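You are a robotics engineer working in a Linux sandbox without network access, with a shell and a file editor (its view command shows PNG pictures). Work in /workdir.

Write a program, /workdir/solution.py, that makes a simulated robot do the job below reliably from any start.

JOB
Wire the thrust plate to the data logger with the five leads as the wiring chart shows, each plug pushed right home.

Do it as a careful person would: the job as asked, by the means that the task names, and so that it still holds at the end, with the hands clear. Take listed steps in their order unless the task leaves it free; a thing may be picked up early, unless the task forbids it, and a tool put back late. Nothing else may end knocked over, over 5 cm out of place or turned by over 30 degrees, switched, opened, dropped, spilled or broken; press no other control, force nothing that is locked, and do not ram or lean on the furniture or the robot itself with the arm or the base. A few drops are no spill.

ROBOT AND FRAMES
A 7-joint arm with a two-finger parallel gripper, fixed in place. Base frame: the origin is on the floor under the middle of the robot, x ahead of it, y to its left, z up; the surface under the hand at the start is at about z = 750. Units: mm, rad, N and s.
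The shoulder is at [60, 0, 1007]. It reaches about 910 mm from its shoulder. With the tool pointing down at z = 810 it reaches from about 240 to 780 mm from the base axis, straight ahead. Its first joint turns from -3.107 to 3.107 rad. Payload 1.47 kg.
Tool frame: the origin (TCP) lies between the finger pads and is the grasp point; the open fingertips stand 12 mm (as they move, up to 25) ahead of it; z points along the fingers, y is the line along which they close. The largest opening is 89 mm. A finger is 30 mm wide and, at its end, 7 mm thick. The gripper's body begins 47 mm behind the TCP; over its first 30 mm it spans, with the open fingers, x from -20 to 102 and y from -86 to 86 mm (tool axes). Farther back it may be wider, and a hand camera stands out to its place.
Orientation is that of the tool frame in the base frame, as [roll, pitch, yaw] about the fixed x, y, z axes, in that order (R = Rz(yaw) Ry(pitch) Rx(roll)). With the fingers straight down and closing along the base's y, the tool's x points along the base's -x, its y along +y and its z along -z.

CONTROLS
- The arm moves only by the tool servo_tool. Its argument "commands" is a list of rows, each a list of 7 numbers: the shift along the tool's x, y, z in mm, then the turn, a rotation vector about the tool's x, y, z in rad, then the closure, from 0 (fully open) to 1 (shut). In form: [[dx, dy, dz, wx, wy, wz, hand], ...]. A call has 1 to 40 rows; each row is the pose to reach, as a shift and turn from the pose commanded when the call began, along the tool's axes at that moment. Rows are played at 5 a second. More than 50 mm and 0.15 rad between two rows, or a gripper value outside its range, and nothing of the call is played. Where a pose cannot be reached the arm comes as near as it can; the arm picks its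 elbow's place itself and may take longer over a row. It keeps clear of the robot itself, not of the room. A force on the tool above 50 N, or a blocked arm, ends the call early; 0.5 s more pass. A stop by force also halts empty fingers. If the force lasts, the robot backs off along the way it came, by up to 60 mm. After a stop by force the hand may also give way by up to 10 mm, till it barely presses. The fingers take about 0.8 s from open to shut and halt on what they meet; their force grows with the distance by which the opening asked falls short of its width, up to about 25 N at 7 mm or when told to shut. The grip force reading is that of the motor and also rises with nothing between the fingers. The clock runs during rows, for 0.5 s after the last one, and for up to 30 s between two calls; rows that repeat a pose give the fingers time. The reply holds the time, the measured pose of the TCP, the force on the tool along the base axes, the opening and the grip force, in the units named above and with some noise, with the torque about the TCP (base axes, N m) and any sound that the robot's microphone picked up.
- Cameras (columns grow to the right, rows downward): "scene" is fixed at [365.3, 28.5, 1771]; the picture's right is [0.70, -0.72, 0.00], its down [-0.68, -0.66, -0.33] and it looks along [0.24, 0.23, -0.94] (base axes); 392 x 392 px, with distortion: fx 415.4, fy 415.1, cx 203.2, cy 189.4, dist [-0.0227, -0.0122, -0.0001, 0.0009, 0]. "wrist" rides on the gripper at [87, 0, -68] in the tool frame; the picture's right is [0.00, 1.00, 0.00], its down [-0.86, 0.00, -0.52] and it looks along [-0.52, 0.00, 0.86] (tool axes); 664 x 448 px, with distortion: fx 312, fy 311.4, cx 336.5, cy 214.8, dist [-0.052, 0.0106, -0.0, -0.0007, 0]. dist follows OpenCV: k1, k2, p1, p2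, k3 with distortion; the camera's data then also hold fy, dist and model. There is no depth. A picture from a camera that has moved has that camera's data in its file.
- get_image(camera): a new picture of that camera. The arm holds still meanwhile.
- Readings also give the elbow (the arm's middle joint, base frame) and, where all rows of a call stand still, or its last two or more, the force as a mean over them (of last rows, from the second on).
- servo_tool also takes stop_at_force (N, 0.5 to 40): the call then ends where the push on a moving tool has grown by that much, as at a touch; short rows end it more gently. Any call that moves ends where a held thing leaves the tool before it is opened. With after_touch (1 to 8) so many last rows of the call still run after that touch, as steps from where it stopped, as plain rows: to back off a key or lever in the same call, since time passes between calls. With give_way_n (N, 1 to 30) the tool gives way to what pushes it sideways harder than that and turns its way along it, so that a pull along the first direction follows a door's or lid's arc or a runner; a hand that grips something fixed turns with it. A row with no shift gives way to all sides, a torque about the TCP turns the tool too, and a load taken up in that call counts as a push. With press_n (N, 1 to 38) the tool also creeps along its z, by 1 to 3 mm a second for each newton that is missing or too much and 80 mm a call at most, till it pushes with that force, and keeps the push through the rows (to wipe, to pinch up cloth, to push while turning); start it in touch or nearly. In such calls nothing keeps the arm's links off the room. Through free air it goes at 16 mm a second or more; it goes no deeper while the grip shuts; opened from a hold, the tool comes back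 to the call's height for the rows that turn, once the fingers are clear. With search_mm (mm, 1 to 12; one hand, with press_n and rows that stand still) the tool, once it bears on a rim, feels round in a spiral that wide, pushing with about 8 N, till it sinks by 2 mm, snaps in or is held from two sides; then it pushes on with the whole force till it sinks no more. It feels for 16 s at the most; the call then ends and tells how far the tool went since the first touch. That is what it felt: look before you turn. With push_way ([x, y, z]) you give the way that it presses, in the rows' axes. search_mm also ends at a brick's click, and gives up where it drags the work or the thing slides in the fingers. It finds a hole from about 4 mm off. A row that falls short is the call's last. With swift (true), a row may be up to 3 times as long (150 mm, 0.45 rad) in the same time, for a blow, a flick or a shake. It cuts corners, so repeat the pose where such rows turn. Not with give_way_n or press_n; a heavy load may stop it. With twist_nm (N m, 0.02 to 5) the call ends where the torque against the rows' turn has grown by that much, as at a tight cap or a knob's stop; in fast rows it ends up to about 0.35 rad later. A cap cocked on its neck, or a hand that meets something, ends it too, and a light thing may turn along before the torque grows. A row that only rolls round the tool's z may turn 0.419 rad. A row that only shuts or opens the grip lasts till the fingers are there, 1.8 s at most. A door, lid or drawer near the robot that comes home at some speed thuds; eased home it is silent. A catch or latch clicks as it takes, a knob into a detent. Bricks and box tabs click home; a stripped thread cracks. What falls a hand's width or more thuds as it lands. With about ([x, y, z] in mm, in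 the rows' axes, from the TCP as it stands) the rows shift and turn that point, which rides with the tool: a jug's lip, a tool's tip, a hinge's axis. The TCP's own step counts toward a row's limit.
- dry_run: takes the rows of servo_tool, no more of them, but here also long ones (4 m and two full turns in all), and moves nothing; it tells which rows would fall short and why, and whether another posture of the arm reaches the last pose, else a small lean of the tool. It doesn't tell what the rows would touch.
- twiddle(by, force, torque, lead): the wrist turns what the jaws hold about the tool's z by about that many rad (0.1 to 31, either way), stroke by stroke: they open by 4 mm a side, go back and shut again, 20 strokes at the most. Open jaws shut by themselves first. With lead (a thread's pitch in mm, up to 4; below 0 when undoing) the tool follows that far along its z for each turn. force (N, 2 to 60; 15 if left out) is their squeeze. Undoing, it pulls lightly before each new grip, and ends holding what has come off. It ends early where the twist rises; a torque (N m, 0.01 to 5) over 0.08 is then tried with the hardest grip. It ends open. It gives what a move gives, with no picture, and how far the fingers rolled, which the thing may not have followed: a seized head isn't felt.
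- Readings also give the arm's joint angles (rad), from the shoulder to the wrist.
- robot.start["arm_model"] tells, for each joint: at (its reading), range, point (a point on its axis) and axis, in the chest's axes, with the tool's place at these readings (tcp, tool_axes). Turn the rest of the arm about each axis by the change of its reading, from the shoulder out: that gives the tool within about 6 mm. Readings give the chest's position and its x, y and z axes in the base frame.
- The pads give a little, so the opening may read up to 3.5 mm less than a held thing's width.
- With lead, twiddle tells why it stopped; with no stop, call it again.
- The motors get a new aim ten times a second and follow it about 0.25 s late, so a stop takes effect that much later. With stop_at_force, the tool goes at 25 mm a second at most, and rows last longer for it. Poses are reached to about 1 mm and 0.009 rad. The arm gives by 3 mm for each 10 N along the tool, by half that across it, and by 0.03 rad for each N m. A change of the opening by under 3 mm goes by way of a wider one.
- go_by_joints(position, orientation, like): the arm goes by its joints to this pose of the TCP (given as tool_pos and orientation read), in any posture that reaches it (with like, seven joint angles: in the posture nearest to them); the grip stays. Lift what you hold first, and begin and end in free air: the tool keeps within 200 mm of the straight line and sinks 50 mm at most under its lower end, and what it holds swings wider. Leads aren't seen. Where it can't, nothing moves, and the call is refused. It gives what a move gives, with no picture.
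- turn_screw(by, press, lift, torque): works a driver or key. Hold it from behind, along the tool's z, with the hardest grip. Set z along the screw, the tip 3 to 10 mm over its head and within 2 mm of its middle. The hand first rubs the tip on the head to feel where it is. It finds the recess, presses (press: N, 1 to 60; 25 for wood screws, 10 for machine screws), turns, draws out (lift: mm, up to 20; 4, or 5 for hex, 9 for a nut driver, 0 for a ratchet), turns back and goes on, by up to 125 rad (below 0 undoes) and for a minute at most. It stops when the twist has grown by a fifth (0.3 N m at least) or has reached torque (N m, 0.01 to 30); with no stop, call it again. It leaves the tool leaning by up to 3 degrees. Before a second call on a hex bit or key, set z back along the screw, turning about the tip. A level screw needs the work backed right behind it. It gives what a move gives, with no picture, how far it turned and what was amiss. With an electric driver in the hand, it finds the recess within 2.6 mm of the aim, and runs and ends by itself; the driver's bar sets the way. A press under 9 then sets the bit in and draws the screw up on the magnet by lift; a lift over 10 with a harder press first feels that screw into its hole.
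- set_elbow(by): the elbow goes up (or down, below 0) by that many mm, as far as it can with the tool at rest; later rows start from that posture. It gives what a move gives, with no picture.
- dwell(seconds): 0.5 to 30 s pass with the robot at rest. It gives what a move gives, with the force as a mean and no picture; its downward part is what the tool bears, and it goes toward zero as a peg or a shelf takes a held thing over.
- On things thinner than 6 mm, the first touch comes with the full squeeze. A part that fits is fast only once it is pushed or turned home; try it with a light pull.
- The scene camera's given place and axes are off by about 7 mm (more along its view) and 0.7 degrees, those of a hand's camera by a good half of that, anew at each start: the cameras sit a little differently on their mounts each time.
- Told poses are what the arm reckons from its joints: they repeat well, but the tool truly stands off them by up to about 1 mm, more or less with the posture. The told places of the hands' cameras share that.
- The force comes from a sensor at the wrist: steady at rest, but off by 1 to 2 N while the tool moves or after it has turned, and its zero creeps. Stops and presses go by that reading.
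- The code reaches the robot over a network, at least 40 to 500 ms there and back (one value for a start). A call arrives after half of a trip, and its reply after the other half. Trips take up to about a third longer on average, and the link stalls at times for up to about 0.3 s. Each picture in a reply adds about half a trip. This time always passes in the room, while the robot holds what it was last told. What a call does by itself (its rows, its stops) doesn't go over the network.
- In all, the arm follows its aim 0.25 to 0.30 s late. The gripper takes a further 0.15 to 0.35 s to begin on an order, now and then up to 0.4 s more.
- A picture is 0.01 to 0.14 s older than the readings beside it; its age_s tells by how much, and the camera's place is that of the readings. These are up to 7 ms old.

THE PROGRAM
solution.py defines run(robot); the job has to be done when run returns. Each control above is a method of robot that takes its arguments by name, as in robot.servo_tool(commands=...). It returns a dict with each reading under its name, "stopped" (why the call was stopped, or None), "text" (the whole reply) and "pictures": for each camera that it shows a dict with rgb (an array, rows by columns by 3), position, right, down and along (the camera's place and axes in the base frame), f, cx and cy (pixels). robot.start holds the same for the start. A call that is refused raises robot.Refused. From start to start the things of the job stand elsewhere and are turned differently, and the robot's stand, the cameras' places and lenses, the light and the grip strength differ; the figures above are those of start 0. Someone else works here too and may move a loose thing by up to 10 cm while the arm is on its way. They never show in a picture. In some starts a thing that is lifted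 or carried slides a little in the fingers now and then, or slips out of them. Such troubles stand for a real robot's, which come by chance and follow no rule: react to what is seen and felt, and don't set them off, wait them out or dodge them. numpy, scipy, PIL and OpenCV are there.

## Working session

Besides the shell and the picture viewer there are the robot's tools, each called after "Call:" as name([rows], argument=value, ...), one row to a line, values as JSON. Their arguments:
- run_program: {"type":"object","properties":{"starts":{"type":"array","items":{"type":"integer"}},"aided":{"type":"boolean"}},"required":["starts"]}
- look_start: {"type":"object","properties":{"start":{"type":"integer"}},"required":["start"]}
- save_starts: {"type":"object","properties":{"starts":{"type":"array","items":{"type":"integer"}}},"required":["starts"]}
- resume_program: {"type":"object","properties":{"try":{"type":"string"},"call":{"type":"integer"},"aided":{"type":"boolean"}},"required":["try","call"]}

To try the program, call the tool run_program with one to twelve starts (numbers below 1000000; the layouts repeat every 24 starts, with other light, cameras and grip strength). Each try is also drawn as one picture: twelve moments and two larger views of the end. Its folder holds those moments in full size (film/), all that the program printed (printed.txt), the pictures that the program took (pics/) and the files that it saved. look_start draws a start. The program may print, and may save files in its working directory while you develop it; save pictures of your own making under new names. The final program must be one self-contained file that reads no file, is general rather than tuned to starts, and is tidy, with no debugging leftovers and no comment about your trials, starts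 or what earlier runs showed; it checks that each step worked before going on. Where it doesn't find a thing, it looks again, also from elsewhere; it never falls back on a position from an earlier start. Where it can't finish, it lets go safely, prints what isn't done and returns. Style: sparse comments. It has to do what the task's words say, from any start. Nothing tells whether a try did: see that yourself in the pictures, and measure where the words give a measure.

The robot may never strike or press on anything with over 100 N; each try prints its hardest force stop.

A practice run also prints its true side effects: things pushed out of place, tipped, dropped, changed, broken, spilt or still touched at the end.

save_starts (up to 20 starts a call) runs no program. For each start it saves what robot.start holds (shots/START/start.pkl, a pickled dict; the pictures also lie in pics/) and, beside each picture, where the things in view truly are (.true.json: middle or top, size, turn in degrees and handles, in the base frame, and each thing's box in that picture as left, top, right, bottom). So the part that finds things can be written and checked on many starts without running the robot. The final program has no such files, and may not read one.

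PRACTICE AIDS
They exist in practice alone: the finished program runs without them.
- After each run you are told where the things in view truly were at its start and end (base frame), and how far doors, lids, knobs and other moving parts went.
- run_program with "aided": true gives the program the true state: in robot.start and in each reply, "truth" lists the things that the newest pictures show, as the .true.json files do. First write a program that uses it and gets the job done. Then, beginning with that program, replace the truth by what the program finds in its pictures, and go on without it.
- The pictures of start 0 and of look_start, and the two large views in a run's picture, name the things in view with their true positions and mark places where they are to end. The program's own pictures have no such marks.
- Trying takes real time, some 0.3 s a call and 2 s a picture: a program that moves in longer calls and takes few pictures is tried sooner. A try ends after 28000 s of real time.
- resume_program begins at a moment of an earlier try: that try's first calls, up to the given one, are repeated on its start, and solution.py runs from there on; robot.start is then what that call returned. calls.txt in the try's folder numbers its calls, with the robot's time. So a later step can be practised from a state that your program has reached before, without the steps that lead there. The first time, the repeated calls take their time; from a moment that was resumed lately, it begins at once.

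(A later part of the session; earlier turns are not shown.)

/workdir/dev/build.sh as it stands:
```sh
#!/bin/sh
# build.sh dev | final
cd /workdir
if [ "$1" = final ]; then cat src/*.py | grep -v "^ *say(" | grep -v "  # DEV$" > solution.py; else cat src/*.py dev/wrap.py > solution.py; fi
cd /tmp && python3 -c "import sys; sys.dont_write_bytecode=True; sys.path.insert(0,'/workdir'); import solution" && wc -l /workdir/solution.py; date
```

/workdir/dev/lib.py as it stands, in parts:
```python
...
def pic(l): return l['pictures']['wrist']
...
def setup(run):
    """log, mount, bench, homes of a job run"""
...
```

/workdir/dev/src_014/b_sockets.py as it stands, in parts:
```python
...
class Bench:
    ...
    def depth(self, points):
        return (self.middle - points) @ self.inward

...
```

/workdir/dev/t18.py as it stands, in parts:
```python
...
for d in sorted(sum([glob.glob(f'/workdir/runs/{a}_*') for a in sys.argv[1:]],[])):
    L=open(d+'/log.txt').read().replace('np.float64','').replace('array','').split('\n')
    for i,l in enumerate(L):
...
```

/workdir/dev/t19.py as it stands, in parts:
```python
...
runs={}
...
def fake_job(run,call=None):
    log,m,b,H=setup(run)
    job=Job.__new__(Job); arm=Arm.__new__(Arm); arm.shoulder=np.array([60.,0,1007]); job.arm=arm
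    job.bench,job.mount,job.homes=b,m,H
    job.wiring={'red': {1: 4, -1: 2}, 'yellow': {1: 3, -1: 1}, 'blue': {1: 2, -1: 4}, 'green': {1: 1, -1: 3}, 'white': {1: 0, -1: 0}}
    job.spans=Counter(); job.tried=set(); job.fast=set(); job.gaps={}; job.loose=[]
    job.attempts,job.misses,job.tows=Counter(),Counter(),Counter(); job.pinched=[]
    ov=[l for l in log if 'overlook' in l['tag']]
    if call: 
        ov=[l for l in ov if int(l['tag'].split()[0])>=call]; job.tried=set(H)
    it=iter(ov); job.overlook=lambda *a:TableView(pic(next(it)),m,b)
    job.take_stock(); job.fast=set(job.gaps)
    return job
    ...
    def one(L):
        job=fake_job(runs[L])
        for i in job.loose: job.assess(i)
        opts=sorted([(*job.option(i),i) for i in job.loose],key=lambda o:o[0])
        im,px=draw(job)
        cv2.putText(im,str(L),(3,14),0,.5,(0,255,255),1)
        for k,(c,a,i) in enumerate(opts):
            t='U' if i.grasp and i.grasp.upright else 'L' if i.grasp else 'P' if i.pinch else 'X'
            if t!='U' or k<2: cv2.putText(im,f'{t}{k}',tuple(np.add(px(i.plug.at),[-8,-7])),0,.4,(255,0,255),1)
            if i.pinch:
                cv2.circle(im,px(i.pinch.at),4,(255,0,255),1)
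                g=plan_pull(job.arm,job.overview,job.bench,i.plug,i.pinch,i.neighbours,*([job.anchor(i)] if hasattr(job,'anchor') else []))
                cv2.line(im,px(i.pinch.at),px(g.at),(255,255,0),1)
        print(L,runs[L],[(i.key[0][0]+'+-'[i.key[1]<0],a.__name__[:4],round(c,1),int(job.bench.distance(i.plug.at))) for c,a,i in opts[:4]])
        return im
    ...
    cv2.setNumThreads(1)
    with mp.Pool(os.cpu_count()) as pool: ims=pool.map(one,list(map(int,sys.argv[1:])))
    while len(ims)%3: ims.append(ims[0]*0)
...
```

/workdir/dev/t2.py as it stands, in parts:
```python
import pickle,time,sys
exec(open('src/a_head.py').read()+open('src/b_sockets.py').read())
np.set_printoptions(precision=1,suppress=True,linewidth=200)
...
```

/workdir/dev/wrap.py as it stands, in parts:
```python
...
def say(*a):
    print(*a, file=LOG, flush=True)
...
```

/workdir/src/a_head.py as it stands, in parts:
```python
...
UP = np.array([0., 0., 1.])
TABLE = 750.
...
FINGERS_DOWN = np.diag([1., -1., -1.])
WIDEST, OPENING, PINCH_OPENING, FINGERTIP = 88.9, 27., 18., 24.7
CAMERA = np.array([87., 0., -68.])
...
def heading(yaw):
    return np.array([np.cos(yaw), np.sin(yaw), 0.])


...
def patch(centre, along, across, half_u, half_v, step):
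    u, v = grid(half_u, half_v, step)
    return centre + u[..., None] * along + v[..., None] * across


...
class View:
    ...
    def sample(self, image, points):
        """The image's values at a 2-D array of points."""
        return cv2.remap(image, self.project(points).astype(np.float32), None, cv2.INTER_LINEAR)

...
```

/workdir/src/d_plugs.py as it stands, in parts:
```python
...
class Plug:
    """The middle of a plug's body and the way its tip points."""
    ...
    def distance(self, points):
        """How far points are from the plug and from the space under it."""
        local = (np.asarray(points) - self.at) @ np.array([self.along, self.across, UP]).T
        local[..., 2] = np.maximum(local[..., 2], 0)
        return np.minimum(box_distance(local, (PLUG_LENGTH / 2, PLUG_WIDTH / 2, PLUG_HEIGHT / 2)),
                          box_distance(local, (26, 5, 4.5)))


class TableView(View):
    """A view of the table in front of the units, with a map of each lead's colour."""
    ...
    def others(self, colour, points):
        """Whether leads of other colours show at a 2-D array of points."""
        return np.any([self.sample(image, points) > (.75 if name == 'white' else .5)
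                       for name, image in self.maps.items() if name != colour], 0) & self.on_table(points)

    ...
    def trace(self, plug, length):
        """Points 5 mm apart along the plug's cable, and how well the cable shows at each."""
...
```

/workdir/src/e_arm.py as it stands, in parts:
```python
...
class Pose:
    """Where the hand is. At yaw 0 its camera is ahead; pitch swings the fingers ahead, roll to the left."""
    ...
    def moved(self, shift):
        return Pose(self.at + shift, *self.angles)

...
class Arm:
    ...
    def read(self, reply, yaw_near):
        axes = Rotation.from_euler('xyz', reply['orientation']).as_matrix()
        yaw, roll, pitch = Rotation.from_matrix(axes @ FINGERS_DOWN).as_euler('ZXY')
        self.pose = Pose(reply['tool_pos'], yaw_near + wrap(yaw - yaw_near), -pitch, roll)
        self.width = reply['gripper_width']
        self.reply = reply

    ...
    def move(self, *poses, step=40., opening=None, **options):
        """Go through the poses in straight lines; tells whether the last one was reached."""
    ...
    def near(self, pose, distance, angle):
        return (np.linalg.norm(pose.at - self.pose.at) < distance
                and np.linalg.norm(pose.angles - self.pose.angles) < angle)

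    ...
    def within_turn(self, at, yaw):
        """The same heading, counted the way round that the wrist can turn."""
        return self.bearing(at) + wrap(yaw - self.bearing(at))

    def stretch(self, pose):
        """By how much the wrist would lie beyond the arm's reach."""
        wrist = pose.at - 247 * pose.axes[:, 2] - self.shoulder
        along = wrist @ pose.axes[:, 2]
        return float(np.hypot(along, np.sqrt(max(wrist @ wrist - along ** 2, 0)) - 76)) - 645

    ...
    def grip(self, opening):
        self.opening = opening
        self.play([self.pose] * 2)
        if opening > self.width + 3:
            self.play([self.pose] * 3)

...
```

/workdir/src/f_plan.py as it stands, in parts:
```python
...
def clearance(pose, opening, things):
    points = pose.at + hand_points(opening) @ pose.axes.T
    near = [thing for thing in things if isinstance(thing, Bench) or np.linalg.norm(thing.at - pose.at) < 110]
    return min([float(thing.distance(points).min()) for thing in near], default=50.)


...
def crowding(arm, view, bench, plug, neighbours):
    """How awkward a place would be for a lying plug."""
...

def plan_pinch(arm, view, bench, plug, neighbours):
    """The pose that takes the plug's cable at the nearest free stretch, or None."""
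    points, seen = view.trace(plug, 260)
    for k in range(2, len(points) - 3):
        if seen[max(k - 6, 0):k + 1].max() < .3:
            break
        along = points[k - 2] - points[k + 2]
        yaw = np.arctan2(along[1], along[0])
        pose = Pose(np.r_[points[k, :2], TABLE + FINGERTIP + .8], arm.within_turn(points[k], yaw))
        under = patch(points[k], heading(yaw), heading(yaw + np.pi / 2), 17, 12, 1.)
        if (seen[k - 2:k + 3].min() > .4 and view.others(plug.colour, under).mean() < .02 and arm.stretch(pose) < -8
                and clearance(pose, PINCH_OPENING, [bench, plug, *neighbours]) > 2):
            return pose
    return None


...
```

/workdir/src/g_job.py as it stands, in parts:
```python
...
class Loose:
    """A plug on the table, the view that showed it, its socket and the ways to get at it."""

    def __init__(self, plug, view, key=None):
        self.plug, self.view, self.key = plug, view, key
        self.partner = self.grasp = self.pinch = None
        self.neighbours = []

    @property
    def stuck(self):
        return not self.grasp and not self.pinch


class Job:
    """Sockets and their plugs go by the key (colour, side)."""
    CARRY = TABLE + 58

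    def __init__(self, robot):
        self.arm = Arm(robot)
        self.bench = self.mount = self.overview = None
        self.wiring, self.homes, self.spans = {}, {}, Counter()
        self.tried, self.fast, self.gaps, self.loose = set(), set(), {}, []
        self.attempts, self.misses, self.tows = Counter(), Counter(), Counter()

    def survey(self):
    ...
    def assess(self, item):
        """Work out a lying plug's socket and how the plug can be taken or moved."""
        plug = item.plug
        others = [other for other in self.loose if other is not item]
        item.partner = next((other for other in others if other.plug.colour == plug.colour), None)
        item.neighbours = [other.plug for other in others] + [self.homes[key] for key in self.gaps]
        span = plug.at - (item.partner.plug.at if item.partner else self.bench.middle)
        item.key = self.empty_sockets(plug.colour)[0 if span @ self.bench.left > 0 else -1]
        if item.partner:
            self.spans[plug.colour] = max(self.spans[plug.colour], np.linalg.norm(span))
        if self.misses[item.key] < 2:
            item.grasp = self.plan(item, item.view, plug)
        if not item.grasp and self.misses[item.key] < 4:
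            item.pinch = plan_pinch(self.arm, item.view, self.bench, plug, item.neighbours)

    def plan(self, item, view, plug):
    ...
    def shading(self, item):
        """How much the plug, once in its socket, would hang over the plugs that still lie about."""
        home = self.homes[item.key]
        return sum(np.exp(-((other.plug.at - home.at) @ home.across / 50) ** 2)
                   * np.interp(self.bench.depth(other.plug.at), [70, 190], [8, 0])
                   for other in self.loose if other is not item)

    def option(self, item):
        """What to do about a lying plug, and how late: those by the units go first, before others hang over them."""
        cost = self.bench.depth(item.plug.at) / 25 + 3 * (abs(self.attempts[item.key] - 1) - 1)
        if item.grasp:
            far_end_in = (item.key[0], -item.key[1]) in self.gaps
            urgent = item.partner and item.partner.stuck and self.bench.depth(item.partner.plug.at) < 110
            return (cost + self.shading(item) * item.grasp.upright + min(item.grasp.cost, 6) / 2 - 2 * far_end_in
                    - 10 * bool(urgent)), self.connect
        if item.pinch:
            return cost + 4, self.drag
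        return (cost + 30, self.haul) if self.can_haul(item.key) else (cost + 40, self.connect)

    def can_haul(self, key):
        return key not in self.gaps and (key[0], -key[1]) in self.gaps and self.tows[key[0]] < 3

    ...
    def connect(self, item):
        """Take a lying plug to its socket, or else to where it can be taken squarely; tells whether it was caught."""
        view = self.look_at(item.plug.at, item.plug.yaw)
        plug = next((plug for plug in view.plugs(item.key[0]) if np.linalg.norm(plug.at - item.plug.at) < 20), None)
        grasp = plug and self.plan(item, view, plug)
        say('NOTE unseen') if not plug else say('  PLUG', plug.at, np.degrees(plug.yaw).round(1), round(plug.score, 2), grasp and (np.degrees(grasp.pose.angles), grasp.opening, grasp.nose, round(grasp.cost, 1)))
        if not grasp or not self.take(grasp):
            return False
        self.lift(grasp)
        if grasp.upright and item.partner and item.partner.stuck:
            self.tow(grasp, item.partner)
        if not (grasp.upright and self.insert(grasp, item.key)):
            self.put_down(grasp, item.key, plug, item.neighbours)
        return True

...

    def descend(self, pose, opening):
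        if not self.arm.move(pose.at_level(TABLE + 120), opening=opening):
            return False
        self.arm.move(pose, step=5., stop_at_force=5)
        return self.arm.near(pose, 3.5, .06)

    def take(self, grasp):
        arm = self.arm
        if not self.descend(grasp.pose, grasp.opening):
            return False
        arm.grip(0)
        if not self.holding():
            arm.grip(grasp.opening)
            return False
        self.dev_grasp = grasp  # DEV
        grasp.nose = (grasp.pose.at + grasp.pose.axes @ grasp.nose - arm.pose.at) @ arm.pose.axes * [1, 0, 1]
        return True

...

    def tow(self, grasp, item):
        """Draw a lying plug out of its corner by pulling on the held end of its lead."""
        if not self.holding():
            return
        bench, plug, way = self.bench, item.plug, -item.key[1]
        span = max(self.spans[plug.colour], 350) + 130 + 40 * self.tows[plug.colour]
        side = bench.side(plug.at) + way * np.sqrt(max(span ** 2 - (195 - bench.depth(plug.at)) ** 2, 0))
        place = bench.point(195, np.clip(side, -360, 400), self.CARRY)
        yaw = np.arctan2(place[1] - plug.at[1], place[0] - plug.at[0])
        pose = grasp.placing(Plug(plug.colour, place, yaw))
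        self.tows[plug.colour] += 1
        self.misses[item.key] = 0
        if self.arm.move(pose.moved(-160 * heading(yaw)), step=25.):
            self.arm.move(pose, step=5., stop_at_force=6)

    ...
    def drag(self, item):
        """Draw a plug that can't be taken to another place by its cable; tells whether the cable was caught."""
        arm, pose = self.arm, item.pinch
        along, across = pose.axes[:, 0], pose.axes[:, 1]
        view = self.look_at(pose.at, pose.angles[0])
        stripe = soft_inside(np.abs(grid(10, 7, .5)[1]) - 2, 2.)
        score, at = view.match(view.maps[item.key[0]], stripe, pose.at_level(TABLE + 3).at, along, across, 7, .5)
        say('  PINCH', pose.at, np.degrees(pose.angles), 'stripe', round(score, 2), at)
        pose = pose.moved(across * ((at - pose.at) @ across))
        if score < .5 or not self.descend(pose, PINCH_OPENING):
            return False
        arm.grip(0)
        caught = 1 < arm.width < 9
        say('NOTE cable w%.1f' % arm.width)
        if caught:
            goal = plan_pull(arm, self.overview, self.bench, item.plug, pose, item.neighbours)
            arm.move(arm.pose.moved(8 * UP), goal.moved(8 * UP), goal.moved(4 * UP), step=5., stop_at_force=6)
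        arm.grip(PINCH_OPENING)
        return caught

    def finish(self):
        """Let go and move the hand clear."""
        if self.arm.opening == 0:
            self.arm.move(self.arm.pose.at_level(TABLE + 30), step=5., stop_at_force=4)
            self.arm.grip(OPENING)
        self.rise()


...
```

View /workdir/view/out.png

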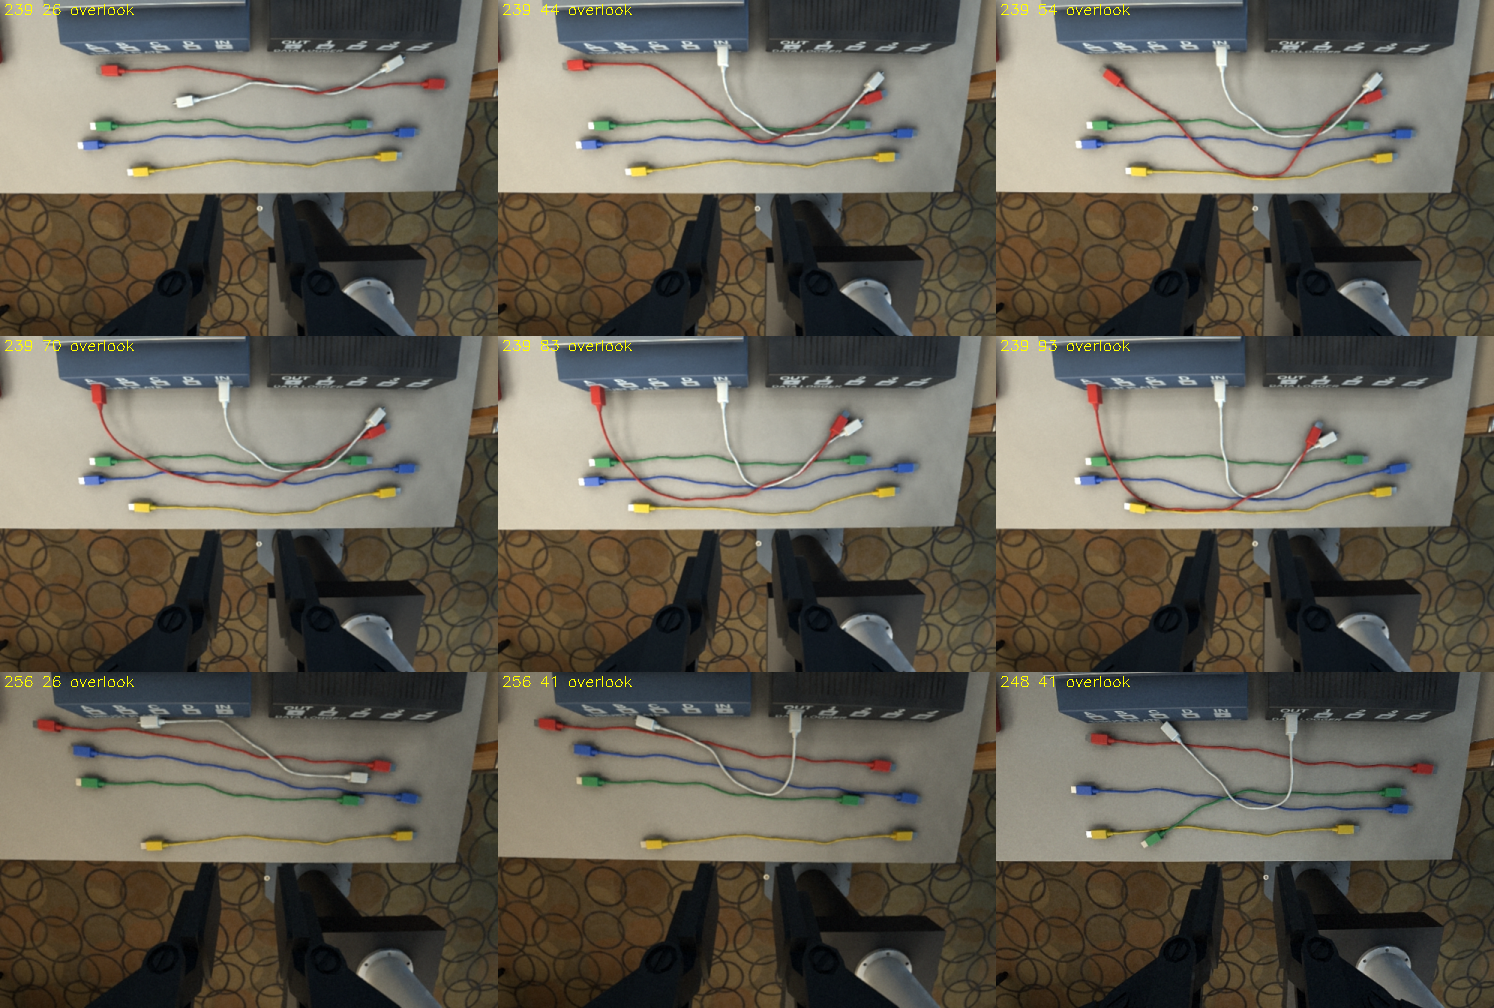

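```bash
cd /workdir && cp -r src dev/src_019 && python3 - <<'E'
import re
def sub(f,a,b):
    s=open(f).read(); assert s.count(a)==1,(f,a,s.count(a)); open(f,'w').write(s.replace(a,b))
sub('src/a_head.py',"88.9, 27., 18., 24.7","88.9, 27., 13., 24.7")
s=open('src/f_plan.py').read()
i=s.index('def plan_pinch')
s=s[:i]+'''def pinned(view, plug):
    """Whether another cable lies across the plug's own, close behind it."""
    points, _ = view.trace(plug, 100)
    line = np.linspace(points[:-1], points[1:], 5, endpoint=False)
    return bool((view.others(plug.colour, line) & (view.sample(view.maps[plug.colour], line) < .3)).sum() > 2)


def plan_pinch(arm, view, bench, plug, neighbours, length, missed):
    """The pose that takes the plug's cable at a free stretch within length of it, or None."""
    points, seen = view.trace(plug, length)
    options = []
    for k in range(2, len(points) - 3):
        if seen[max(k - 6, 0):k + 1].max() < .3:
            break
        along = points[k - 2] - points[k + 2]
        yaw = np.arctan2(along[1], along[0])
        pose = Pose(np.r_[points[k, :2], TABLE + FINGERTIP + .8], arm.within_turn(points[k], yaw))
        cables = view.others(plug.colour, patch(points[k], heading(yaw), heading(yaw + np.pi / 2), 17, 15, 1.))
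        if (seen[k - 2:k + 3].min() > .4 and cables[8:-8].mean() < .02 and arm.stretch(pose) < -8
                and clearance(pose, PINCH_OPENING, [bench, plug, *neighbours]) > 2
                and all(np.linalg.norm(pose.at - at) > 18 for at in missed)):
            options.append((k + 300 * cables.mean(), pose))
    return min(options, key=lambda option: option[0])[1] if options else None


def plan_pull(arm, view, bench, plug, pinch, neighbours, anchors):
    """Where to draw a pinched cable so that its plug, trailing behind, ends in a free place."""
    span = (plug.at - pinch.at) * [1, 1, 0]

    def cost(goal):
        trail = (plug.at - goal.at) * [1, 1, 0]
        yaw = np.arctan2(trail[1], trail[0])
        drawn = np.linalg.norm(trail) - np.linalg.norm(span)
        place = Plug(plug.colour, plug.at - drawn * heading(yaw), yaw)
        outside = max(bench.depth(goal.at) - 200, arm.stretch(goal) + 8, 45 - drawn, 0,
                      5 - clearance(goal, PINCH_OPENING, [bench, *neighbours]))
        strain = sum(max(np.linalg.norm(goal.at - at) - np.linalg.norm(pinch.at - at), 0) for at in anchors)
        return (crowding(arm, view, bench, place, neighbours) + np.linalg.norm(goal.at - pinch.at) / 40
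                + outside + strain / 5)

    away = np.arctan2(-span[1], -span[0])
    return min((pinch.moved(length * heading(away + turn)) for length in (50, 70, 90, 110, 130)
                for turn in np.linspace(-1.2, 1.2, 13)), key=cost)
'''
open('src/f_plan.py','w').write(s)
g='src/g_job.py'
sub(g,"""        self.attempts, self.misses, self.tows = Counter(), Counter(), Counter()
""","""        self.attempts, self.misses, self.tows, self.missed_pinches = Counter(), Counter(), Counter(), []
""")
sub(g,"""    @property
    def stuck(self):
        return not self.grasp and not self.pinch
""","""    @property
    def stuck(self):
        return not self.grasp and not self.pinch

    @property
    def awkward(self):
        return not (self.grasp and self.grasp.upright)
""")
sub(g,"""            item.pinch = plan_pinch(self.arm, item.view, self.bench, plug, item.neighbours)
""","""            item.pinch = plan_pinch(self.arm, item.view, self.bench, plug, item.neighbours,
                                    np.clip(self.spans[plug.colour] - 170, 180, 260), self.missed_pinches)
""")
sub(g,"""        return sum(np.exp(-((other.plug.at - home.at) @ home.across / 50) ** 2)
""","""        return sum(np.exp(-((other.plug.at - home.at) @ home.across / 50) ** 2) * (1 + other.awkward)
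""")
s=open(g).read()
i,j=s.index("        cost = self.bench.depth(item.plug.at) / 25"),s.index("    def can_haul")
s=s[:i]+'''        cost = (self.bench.depth(item.plug.at) / 25 + 2 * (abs(self.attempts[item.key] - 1) - 1)
                - 2 * len(self.anchors(item.key[0])))
        if item.grasp:
            urgent = item.partner and item.partner.stuck and self.bench.depth(item.partner.plug.at) < 110
            return (cost + self.shading(item) * item.grasp.upright + min(item.grasp.cost, 6) / 2
                    - 10 * bool(urgent)), self.connect
        if item.pinch:
            return cost + np.interp(self.bench.distance(item.plug.at), [30, 60], [-4, 4]), self.drag
        return (cost + 30, self.haul) if self.can_haul(item.key) else (cost + 40, self.connect)

    def anchors(self, colour):
        """Where the lead comes out of the sockets that it is plugged into."""
        return [self.homes[key].at - 50 * self.homes[key].along for key in self.gaps if key[0] == colour]

'''+s[j:]
open(g,'w').write(s)
sub(g,"np.linalg.norm(plug.at - item.plug.at) < 20), None)","np.linalg.norm(plug.at - item.plug.at) < 30), None)")
sub(g,"""            self.tow(grasp, item.partner)
        if not (""","""            self.tow(grasp, item.partner)
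        elif not grasp.upright and pinned(view, plug):
            self.shed()
        if not (""")
sub(g,"""    def tow(self, grasp, item):""",'''    def shed(self):
        """Raise the held plug nose up, so that cables lying on its own slide off."""
        pose = self.arm.pose
        yaw, pitch, roll = pose.angles
        back = pose.moved(-45 * heading(yaw))
        self.arm.move(Pose(back.at + 80 * UP, yaw, min(pitch + .6, .8), roll), back.moved(30 * UP), step=15.)

    def tow(self, grasp, item):''')
sub(g,"""    def descend(self, pose, opening):""","""    def descend(self, pose, opening, tolerance):""")
sub(g,"        return self.arm.near(pose, 3.5, .06)\n","        return self.arm.near(pose, tolerance, .06)\n")
sub(g,"self.descend(grasp.pose, grasp.opening):","self.descend(grasp.pose, grasp.opening, 3.5):")
s=open(g).read()
i,j=s.index("        pose = pose.moved(across * ((at"),s.index("    def finish")
s=s[:i]+'''        pose = pose.moved(across * ((at - pose.at) @ across))
        if score > .5 and self.descend(pose, PINCH_OPENING, 7.):
            arm.grip(0)
        caught = 1 < arm.width < 9
        say('NOTE cable w%.1f' % arm.width)
        if caught:
            goal = plan_pull(arm, self.overview, self.bench, item.plug, pose, item.neighbours, self.anchors(item.key[0]))
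            arm.move(arm.pose.moved(8 * UP), goal.moved(8 * UP), goal.moved(4 * UP), step=5., stop_at_force=6)
        else:
            self.missed_pinches.append(pose.at)
        arm.grip(PINCH_OPENING)
        return caught

'''+s[j:]
open(g,'w').write(s)
s=open('dev/t19.py').read()
s=s.replace("job.pinched=[]","job.missed_pinches=[]").replace("*([job.anchor(i)] if hasattr(job,'anchor') else [])","job.anchors(i.key[0])")
s=s.replace("        job=fake_job(runs[L])","        job=fake_job(runs[int(L)]) if ':' not in L else fake_job(glob.glob('/workdir/runs/*start'+L.split(':')[0])[-1].split('/')[-1],int(L.split(':')[1]))\n        job.spans.update({'white':330,'red':540,'blue':540,'green':430,'yellow':430}) if ':' in L else 0").replace("list(map(int,sys.argv[1:]))","sys.argv[1:]").replace("print(L,runs[L],","print(L,")
s=s.replace("if t!='U' or k<2: cv2.putText(im,f'{t}{k}',","t+='p'*pinned(i.view,i.plug)\n            if t!='U' or k<2: cv2.putText(im,f'{t}{k}',")
open('dev/t19.py','w').write(s)
E
cd dev; python3 t19.py 3 8 16 23 256:26 256:41 256:54 239:26 239:44 239:70 239:83 239:93 243:93 243:125 248:41 | sed 's/np.float64//g'
```

```text
16 [('w-', 'conn', (-5.5), 36), ('r+', 'conn', (3.5), 66), ('r-', 'conn', (8.2), 78), ('y-', 'conn', (9.6), 203)]
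23 [('w+', 'conn', (-5.4), 54), ('r+', 'conn', (4.2), 28), ('r-', 'conn', (4.6), 56), ('y-', 'conn', (8.5), 186)]
256:26 [('w-', 'conn', (-5.1), 99), ('r+', 'conn', (3.5), 66), ('g+', 'conn', (6.2), 111), ('r-', 'drag', (7.1), 78)]
256:41 [('w+', 'drag', (-5.5), 11), ('r+', 'conn', (3.4), 64), ('b+', 'conn', (4.7), 54), ('g+', 'conn', (5.7), 109)]
239:44 [('r+', 'drag', (-3.2), 28), ('w-', 'drag', (1.2), 49), ('g+', 'conn', (5.9), 126), ('r-', 'conn', (6.1), 77)]
239:70 [('w-', 'drag', (1.4), 50), ('r-', 'conn', (4.0), 74), ('g+', 'conn', (6.1), 126), ('b+', 'conn', (8.4), 161)]
243:93 [('w-', 'drag', (-5.1), 21), ('b+', 'conn', (7.2), 147), ('b-', 'conn', (7.3), 137), ('y+', 'conn', (8.2), 184)]
243:125 [('w-', 'drag', (0.8), 48), ('b+', 'conn', (5.5), 153), ('g+', 'conn', (9.5), 225), ('y+', 'conn', (10.4), 184)]
3 [('w-', 'drag', (-3.2), 18), ('w+', 'conn', (2.9), 51), ('r+', 'conn', (4.4), 34), ('r-', 'conn', (4.5), 41)]
8 [('w-', 'conn', (-5.3), 41), ('r+', 'conn', (4.2), 28), ('r-', 'conn', (4.5), 81), ('y-', 'conn', (8.2), 193)]
256:54 [('w+', 'drag', (-5.4), 15), ('g+', 'conn', (5.7), 111), ('r-', 'conn', (7.0), 77), ('b-', 'conn', (9.5), 133)]
239:26 [('w+', 'conn', (-6.1), 86), ('r+', 'conn', (4.2), 29), ('r-', 'conn', (4.6), 56), ('y-', 'conn', (8.5), 186)]
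239:83 [('r-', 'drag', (4.6), 64), ('w-', 'drag', (4.8), 69), ('g+', 'conn', (6.2), 126), ('b-', 'conn', (7.2), 141)]
239:93 [('r-', 'drag', (5.4), 85), ('w-', 'drag', (5.7), 91), ('g+', 'conn', (6.5), 127), ('b-', 'conn', (6.9), 142)]
248:41 [('w+', 'drag', (-5.3), 17), ('r-', 'conn', (4.0), 81), ('r+', 'conn', (4.1), 28), ('g-', 'conn', (8.0), 124)]
```

View /workdir/view/out.png

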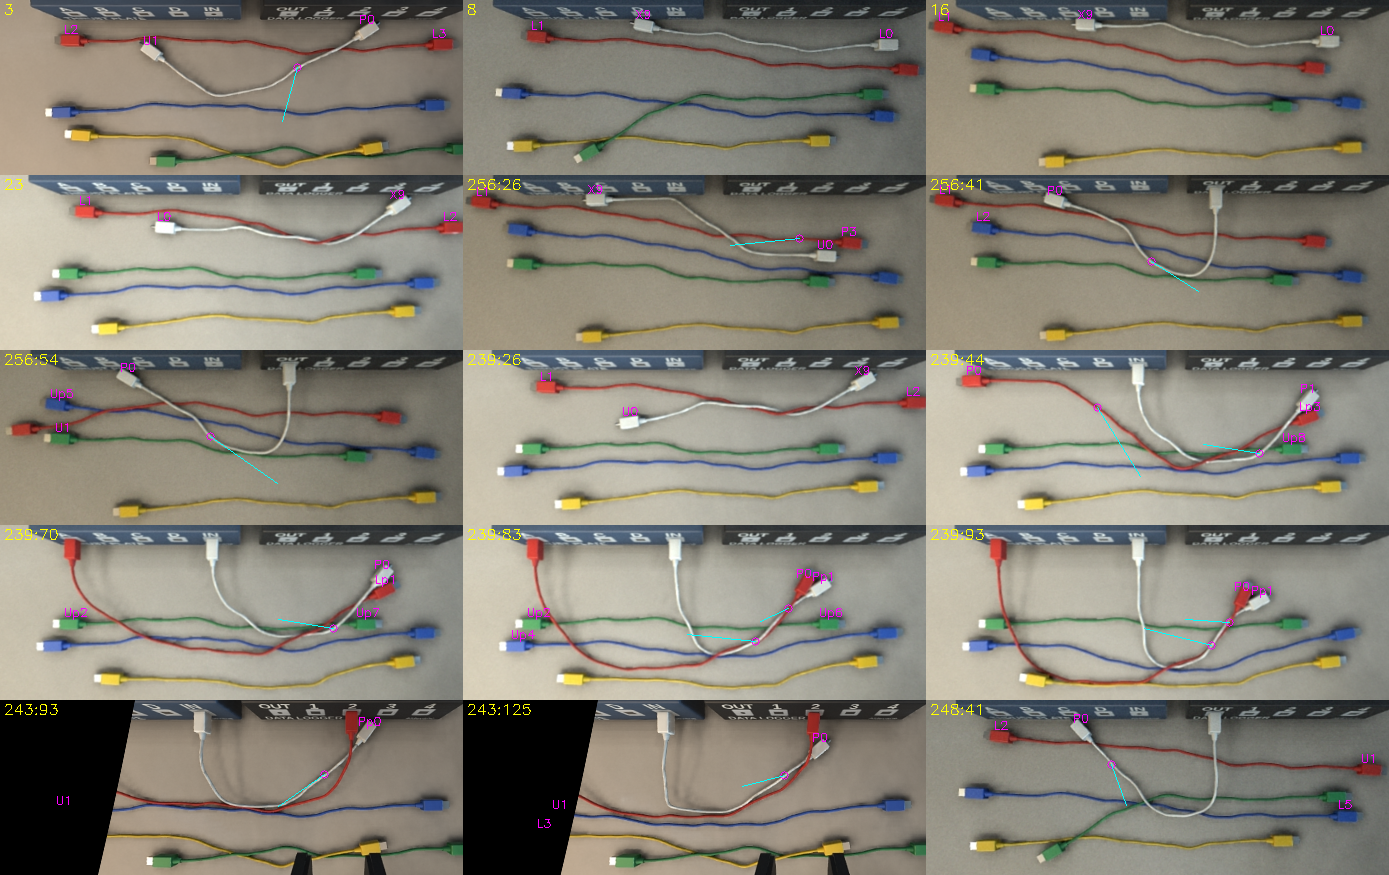

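```bash
cd /workdir/dev && cat > t20.py <<'E'
from t19 import *
ims=[]
for a in sys.argv[1:]:
    s,c=a.split(':'); run=glob.glob('/workdir/runs/*start'+s)[-1].split('/')[-1]
    log,m,b,H=setup(run); l=next(l for l in log if 'overlook' in l['tag'] and int(l['tag'].split()[0])>=int(c))
    v=TableView(pic(l),m,b); st=1.3
    S,D=np.meshgrid(np.arange(330,-300,-st),np.arange(0,230,st))
    P=b.middle*[1,1,0]+UP*(TABLE+3)-D[...,None]*b.inward+S[...,None]*b.left
    row=[np.ascontiguousarray(v.sample(v.rgb,P)[...,::-1])]
    for tc,tw in((.5,.75),(.25,.45)):
        o=np.zeros(S.shape+(3,),np.uint8)
        for n,col in dict(red=(0,0,255),green=(0,200,0),blue=(255,90,0),yellow=(0,230,230),white=(255,255,255)).items():
            o[v.sample(v.maps[n],P)>(tw if n=='white' else tc)]=col
        row.append(o)
    ims.append(np.hstack(row))
cv2.imwrite('/workdir/view/out.png',np.vstack(ims))
E
python3 t20.py 239:83 243:125 256:54 223:13 254:57
```

```text
Traceback (most recent call last):
  File "/workdir/dev/t20.py", line 5, in <module>
    log,m,b,H=setup(run); l=next(l for l in log if 'overlook' in l['tag'] and int(l['tag'].split()[0])>=int(c))
              ~~~~~^^^^^
  File "/workdir/dev/lib.py", line 25, in setup
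    P=[pic(l) for l in log if 'survey' in l['tag']]; P=[next(p for p in P if len(find_units(View(p)))==2)]+P[-3:]
                                                        ~~~~^^^^^^^^^^^^^^^^^^^^^^^^^^^^^^^^^^^^^^^^^^^^^
StopIteration
```

View /workdir/view/out.png

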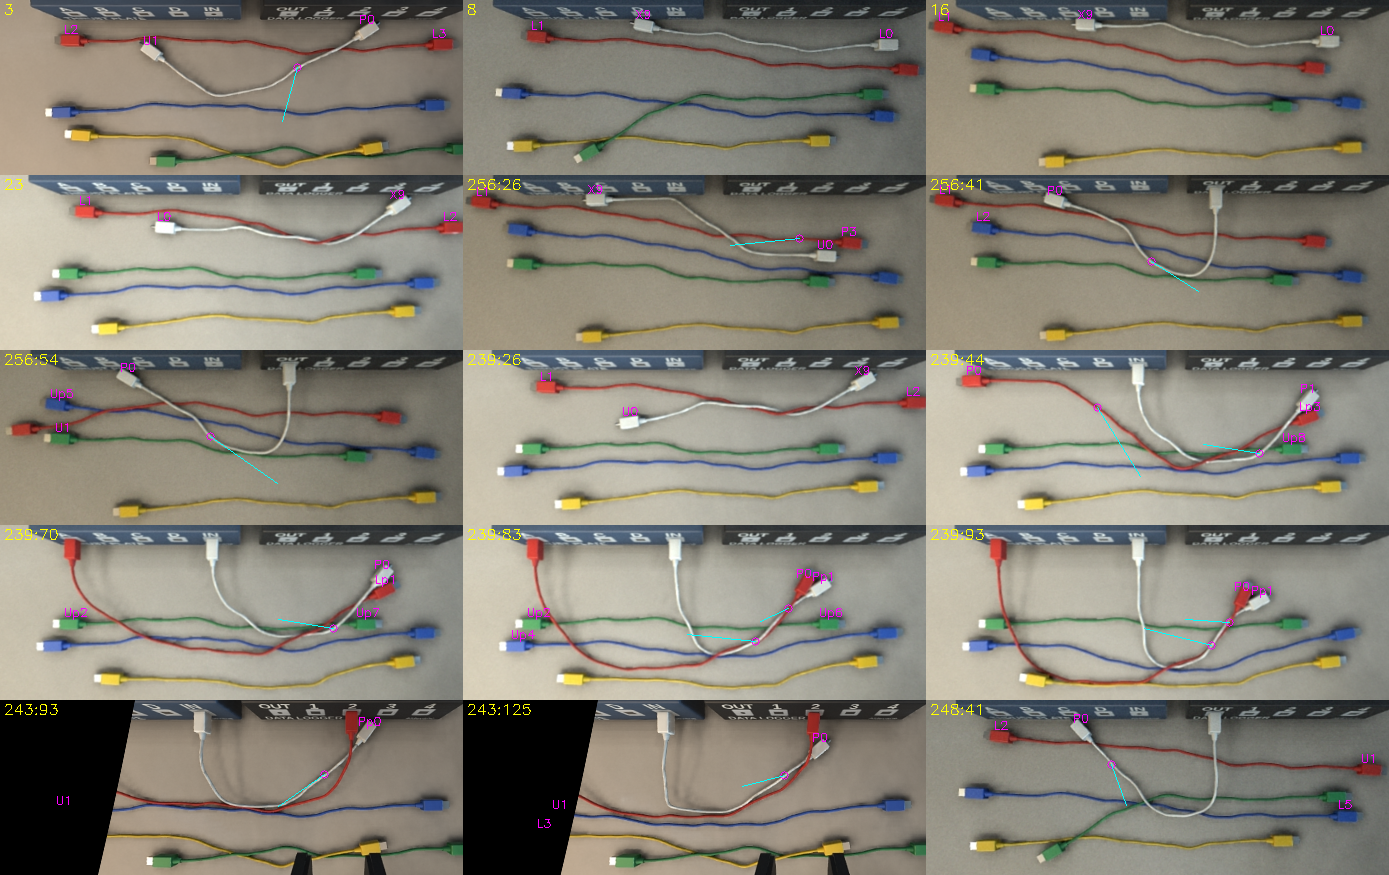

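```bash
cd /workdir/dev && mv ../runs/018_start223 ../runs/018_x223; rm ../view/out.png; python3 t20.py 239:83 243:125 256:54 223:13 254:57
```

```text
(no output)
```

View /workdir/view/out.png

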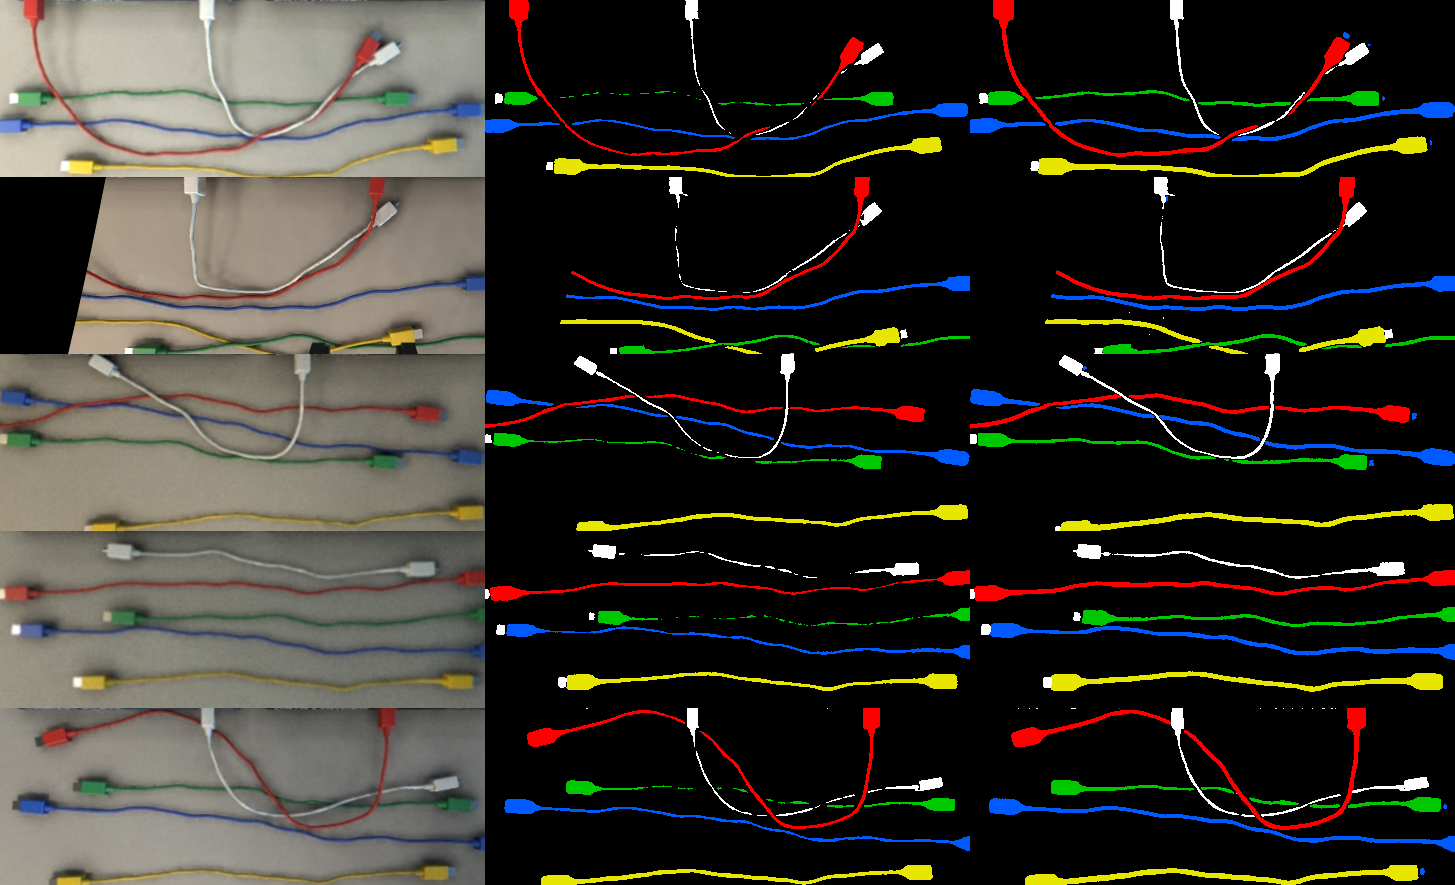

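```bash
cd /workdir && python3 - <<'E'
def sub(f,a,b):
    s=open(f).read(); assert s.count(a)==1,(f,a,s.count(a)); open(f,'w').write(s.replace(a,b))
sub('src/d_plugs.py',"""        return np.any([self.sample(image, points) > (.75 if name == 'white' else .5)
""","""        least = np.interp(self.scale, [.7, 1.4], [.27, .5])
        return np.any([self.sample(image, points) > least + .23 * (name == 'white')
""")
E
cd dev; python3 t19.py 3 4 1 15 256:26 256:41 256:54 239:26 239:44 239:70 239:83 239:93 243:93 243:125 248:41 | sed 's/np.float64//g'
```

```text
3 [('w-', 'drag', (-3.2), 18), ('w+', 'conn', (2.9), 51), ('r+', 'conn', (4.4), 34), ('r-', 'conn', (4.5), 41)]
4 [('r+', 'conn', (2.8), 63), ('w+', 'conn', (4.2), 65), ('w-', 'conn', (4.3), 31), ('b-', 'conn', (4.6), 41)]
256:54 [('w+', 'drag', (-5.4), 15), ('g+', 'conn', (5.8), 111), ('r-', 'conn', (7.0), 77), ('b-', 'conn', (9.5), 133)]
239:26 [('w+', 'conn', (-6.1), 86), ('r+', 'conn', (4.2), 29), ('r-', 'conn', (4.6), 56), ('y-', 'conn', (8.5), 186)]
239:83 [('r-', 'drag', (4.6), 64), ('w-', 'drag', (4.8), 69), ('g+', 'conn', (6.2), 126), ('b-', 'conn', (7.2), 141)]
239:93 [('w-', 'drag', (5.7), 91), ('g+', 'conn', (6.5), 127), ('b-', 'conn', (6.9), 142), ('g-', 'conn', (7.7), 127)]
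248:41 [('w+', 'drag', (-5.3), 17), ('r-', 'conn', (4.0), 81), ('r+', 'conn', (4.1), 28), ('g-', 'conn', (8.0), 124)]
1 [('w+', 'conn', (4.2), 83), ('w-', 'conn', (4.4), 35), ('r+', 'conn', (4.6), 49), ('g+', 'conn', (5.3), 107)]
15 [('w-', 'conn', (4.1), 28), ('w+', 'conn', (4.2), 29), ('r-', 'conn', (4.4), 34), ('g+', 'conn', (5.8), 114)]
256:26 [('w-', 'conn', (-5.0), 99), ('r+', 'conn', (3.5), 66), ('g+', 'conn', (6.2), 111), ('r-', 'drag', (7.1), 78)]
256:41 [('w+', 'drag', (-5.5), 11), ('r+', 'conn', (3.4), 64), ('b+', 'conn', (4.7), 54), ('g+', 'conn', (5.7), 109)]
239:44 [('r+', 'drag', (-3.2), 28), ('w-', 'drag', (1.2), 49), ('g+', 'conn', (5.9), 126), ('r-', 'conn', (6.1), 77)]
239:70 [('r-', 'conn', (4.0), 74), ('g+', 'conn', (6.1), 126), ('b+', 'conn', (8.4), 161), ('y-', 'conn', (8.9), 187)]
243:93 [('w-', 'drag', (-5.1), 21), ('b+', 'conn', (7.2), 147), ('b-', 'conn', (7.3), 137), ('y+', 'conn', (8.2), 184)]
243:125 [('w-', 'drag', (0.8), 48), ('b+', 'conn', (5.5), 153), ('g+', 'conn', (9.5), 225), ('y+', 'conn', (10.4), 184)]
```

View /workdir/view/out.png

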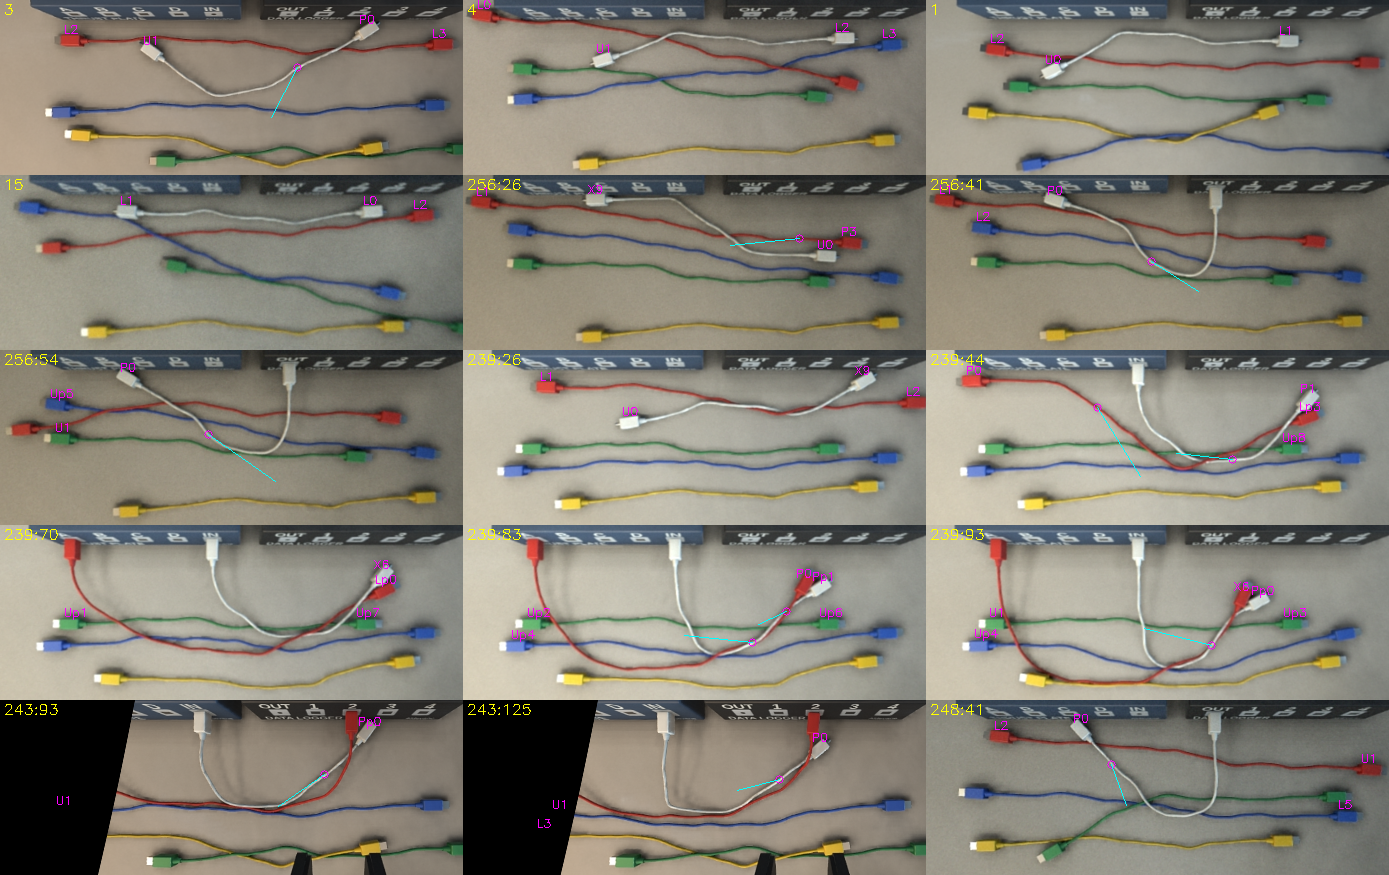

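```bash
cd /workdir && dev/build.sh dev
```

```text
1170 /workdir/solution.py
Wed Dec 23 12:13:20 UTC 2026
```

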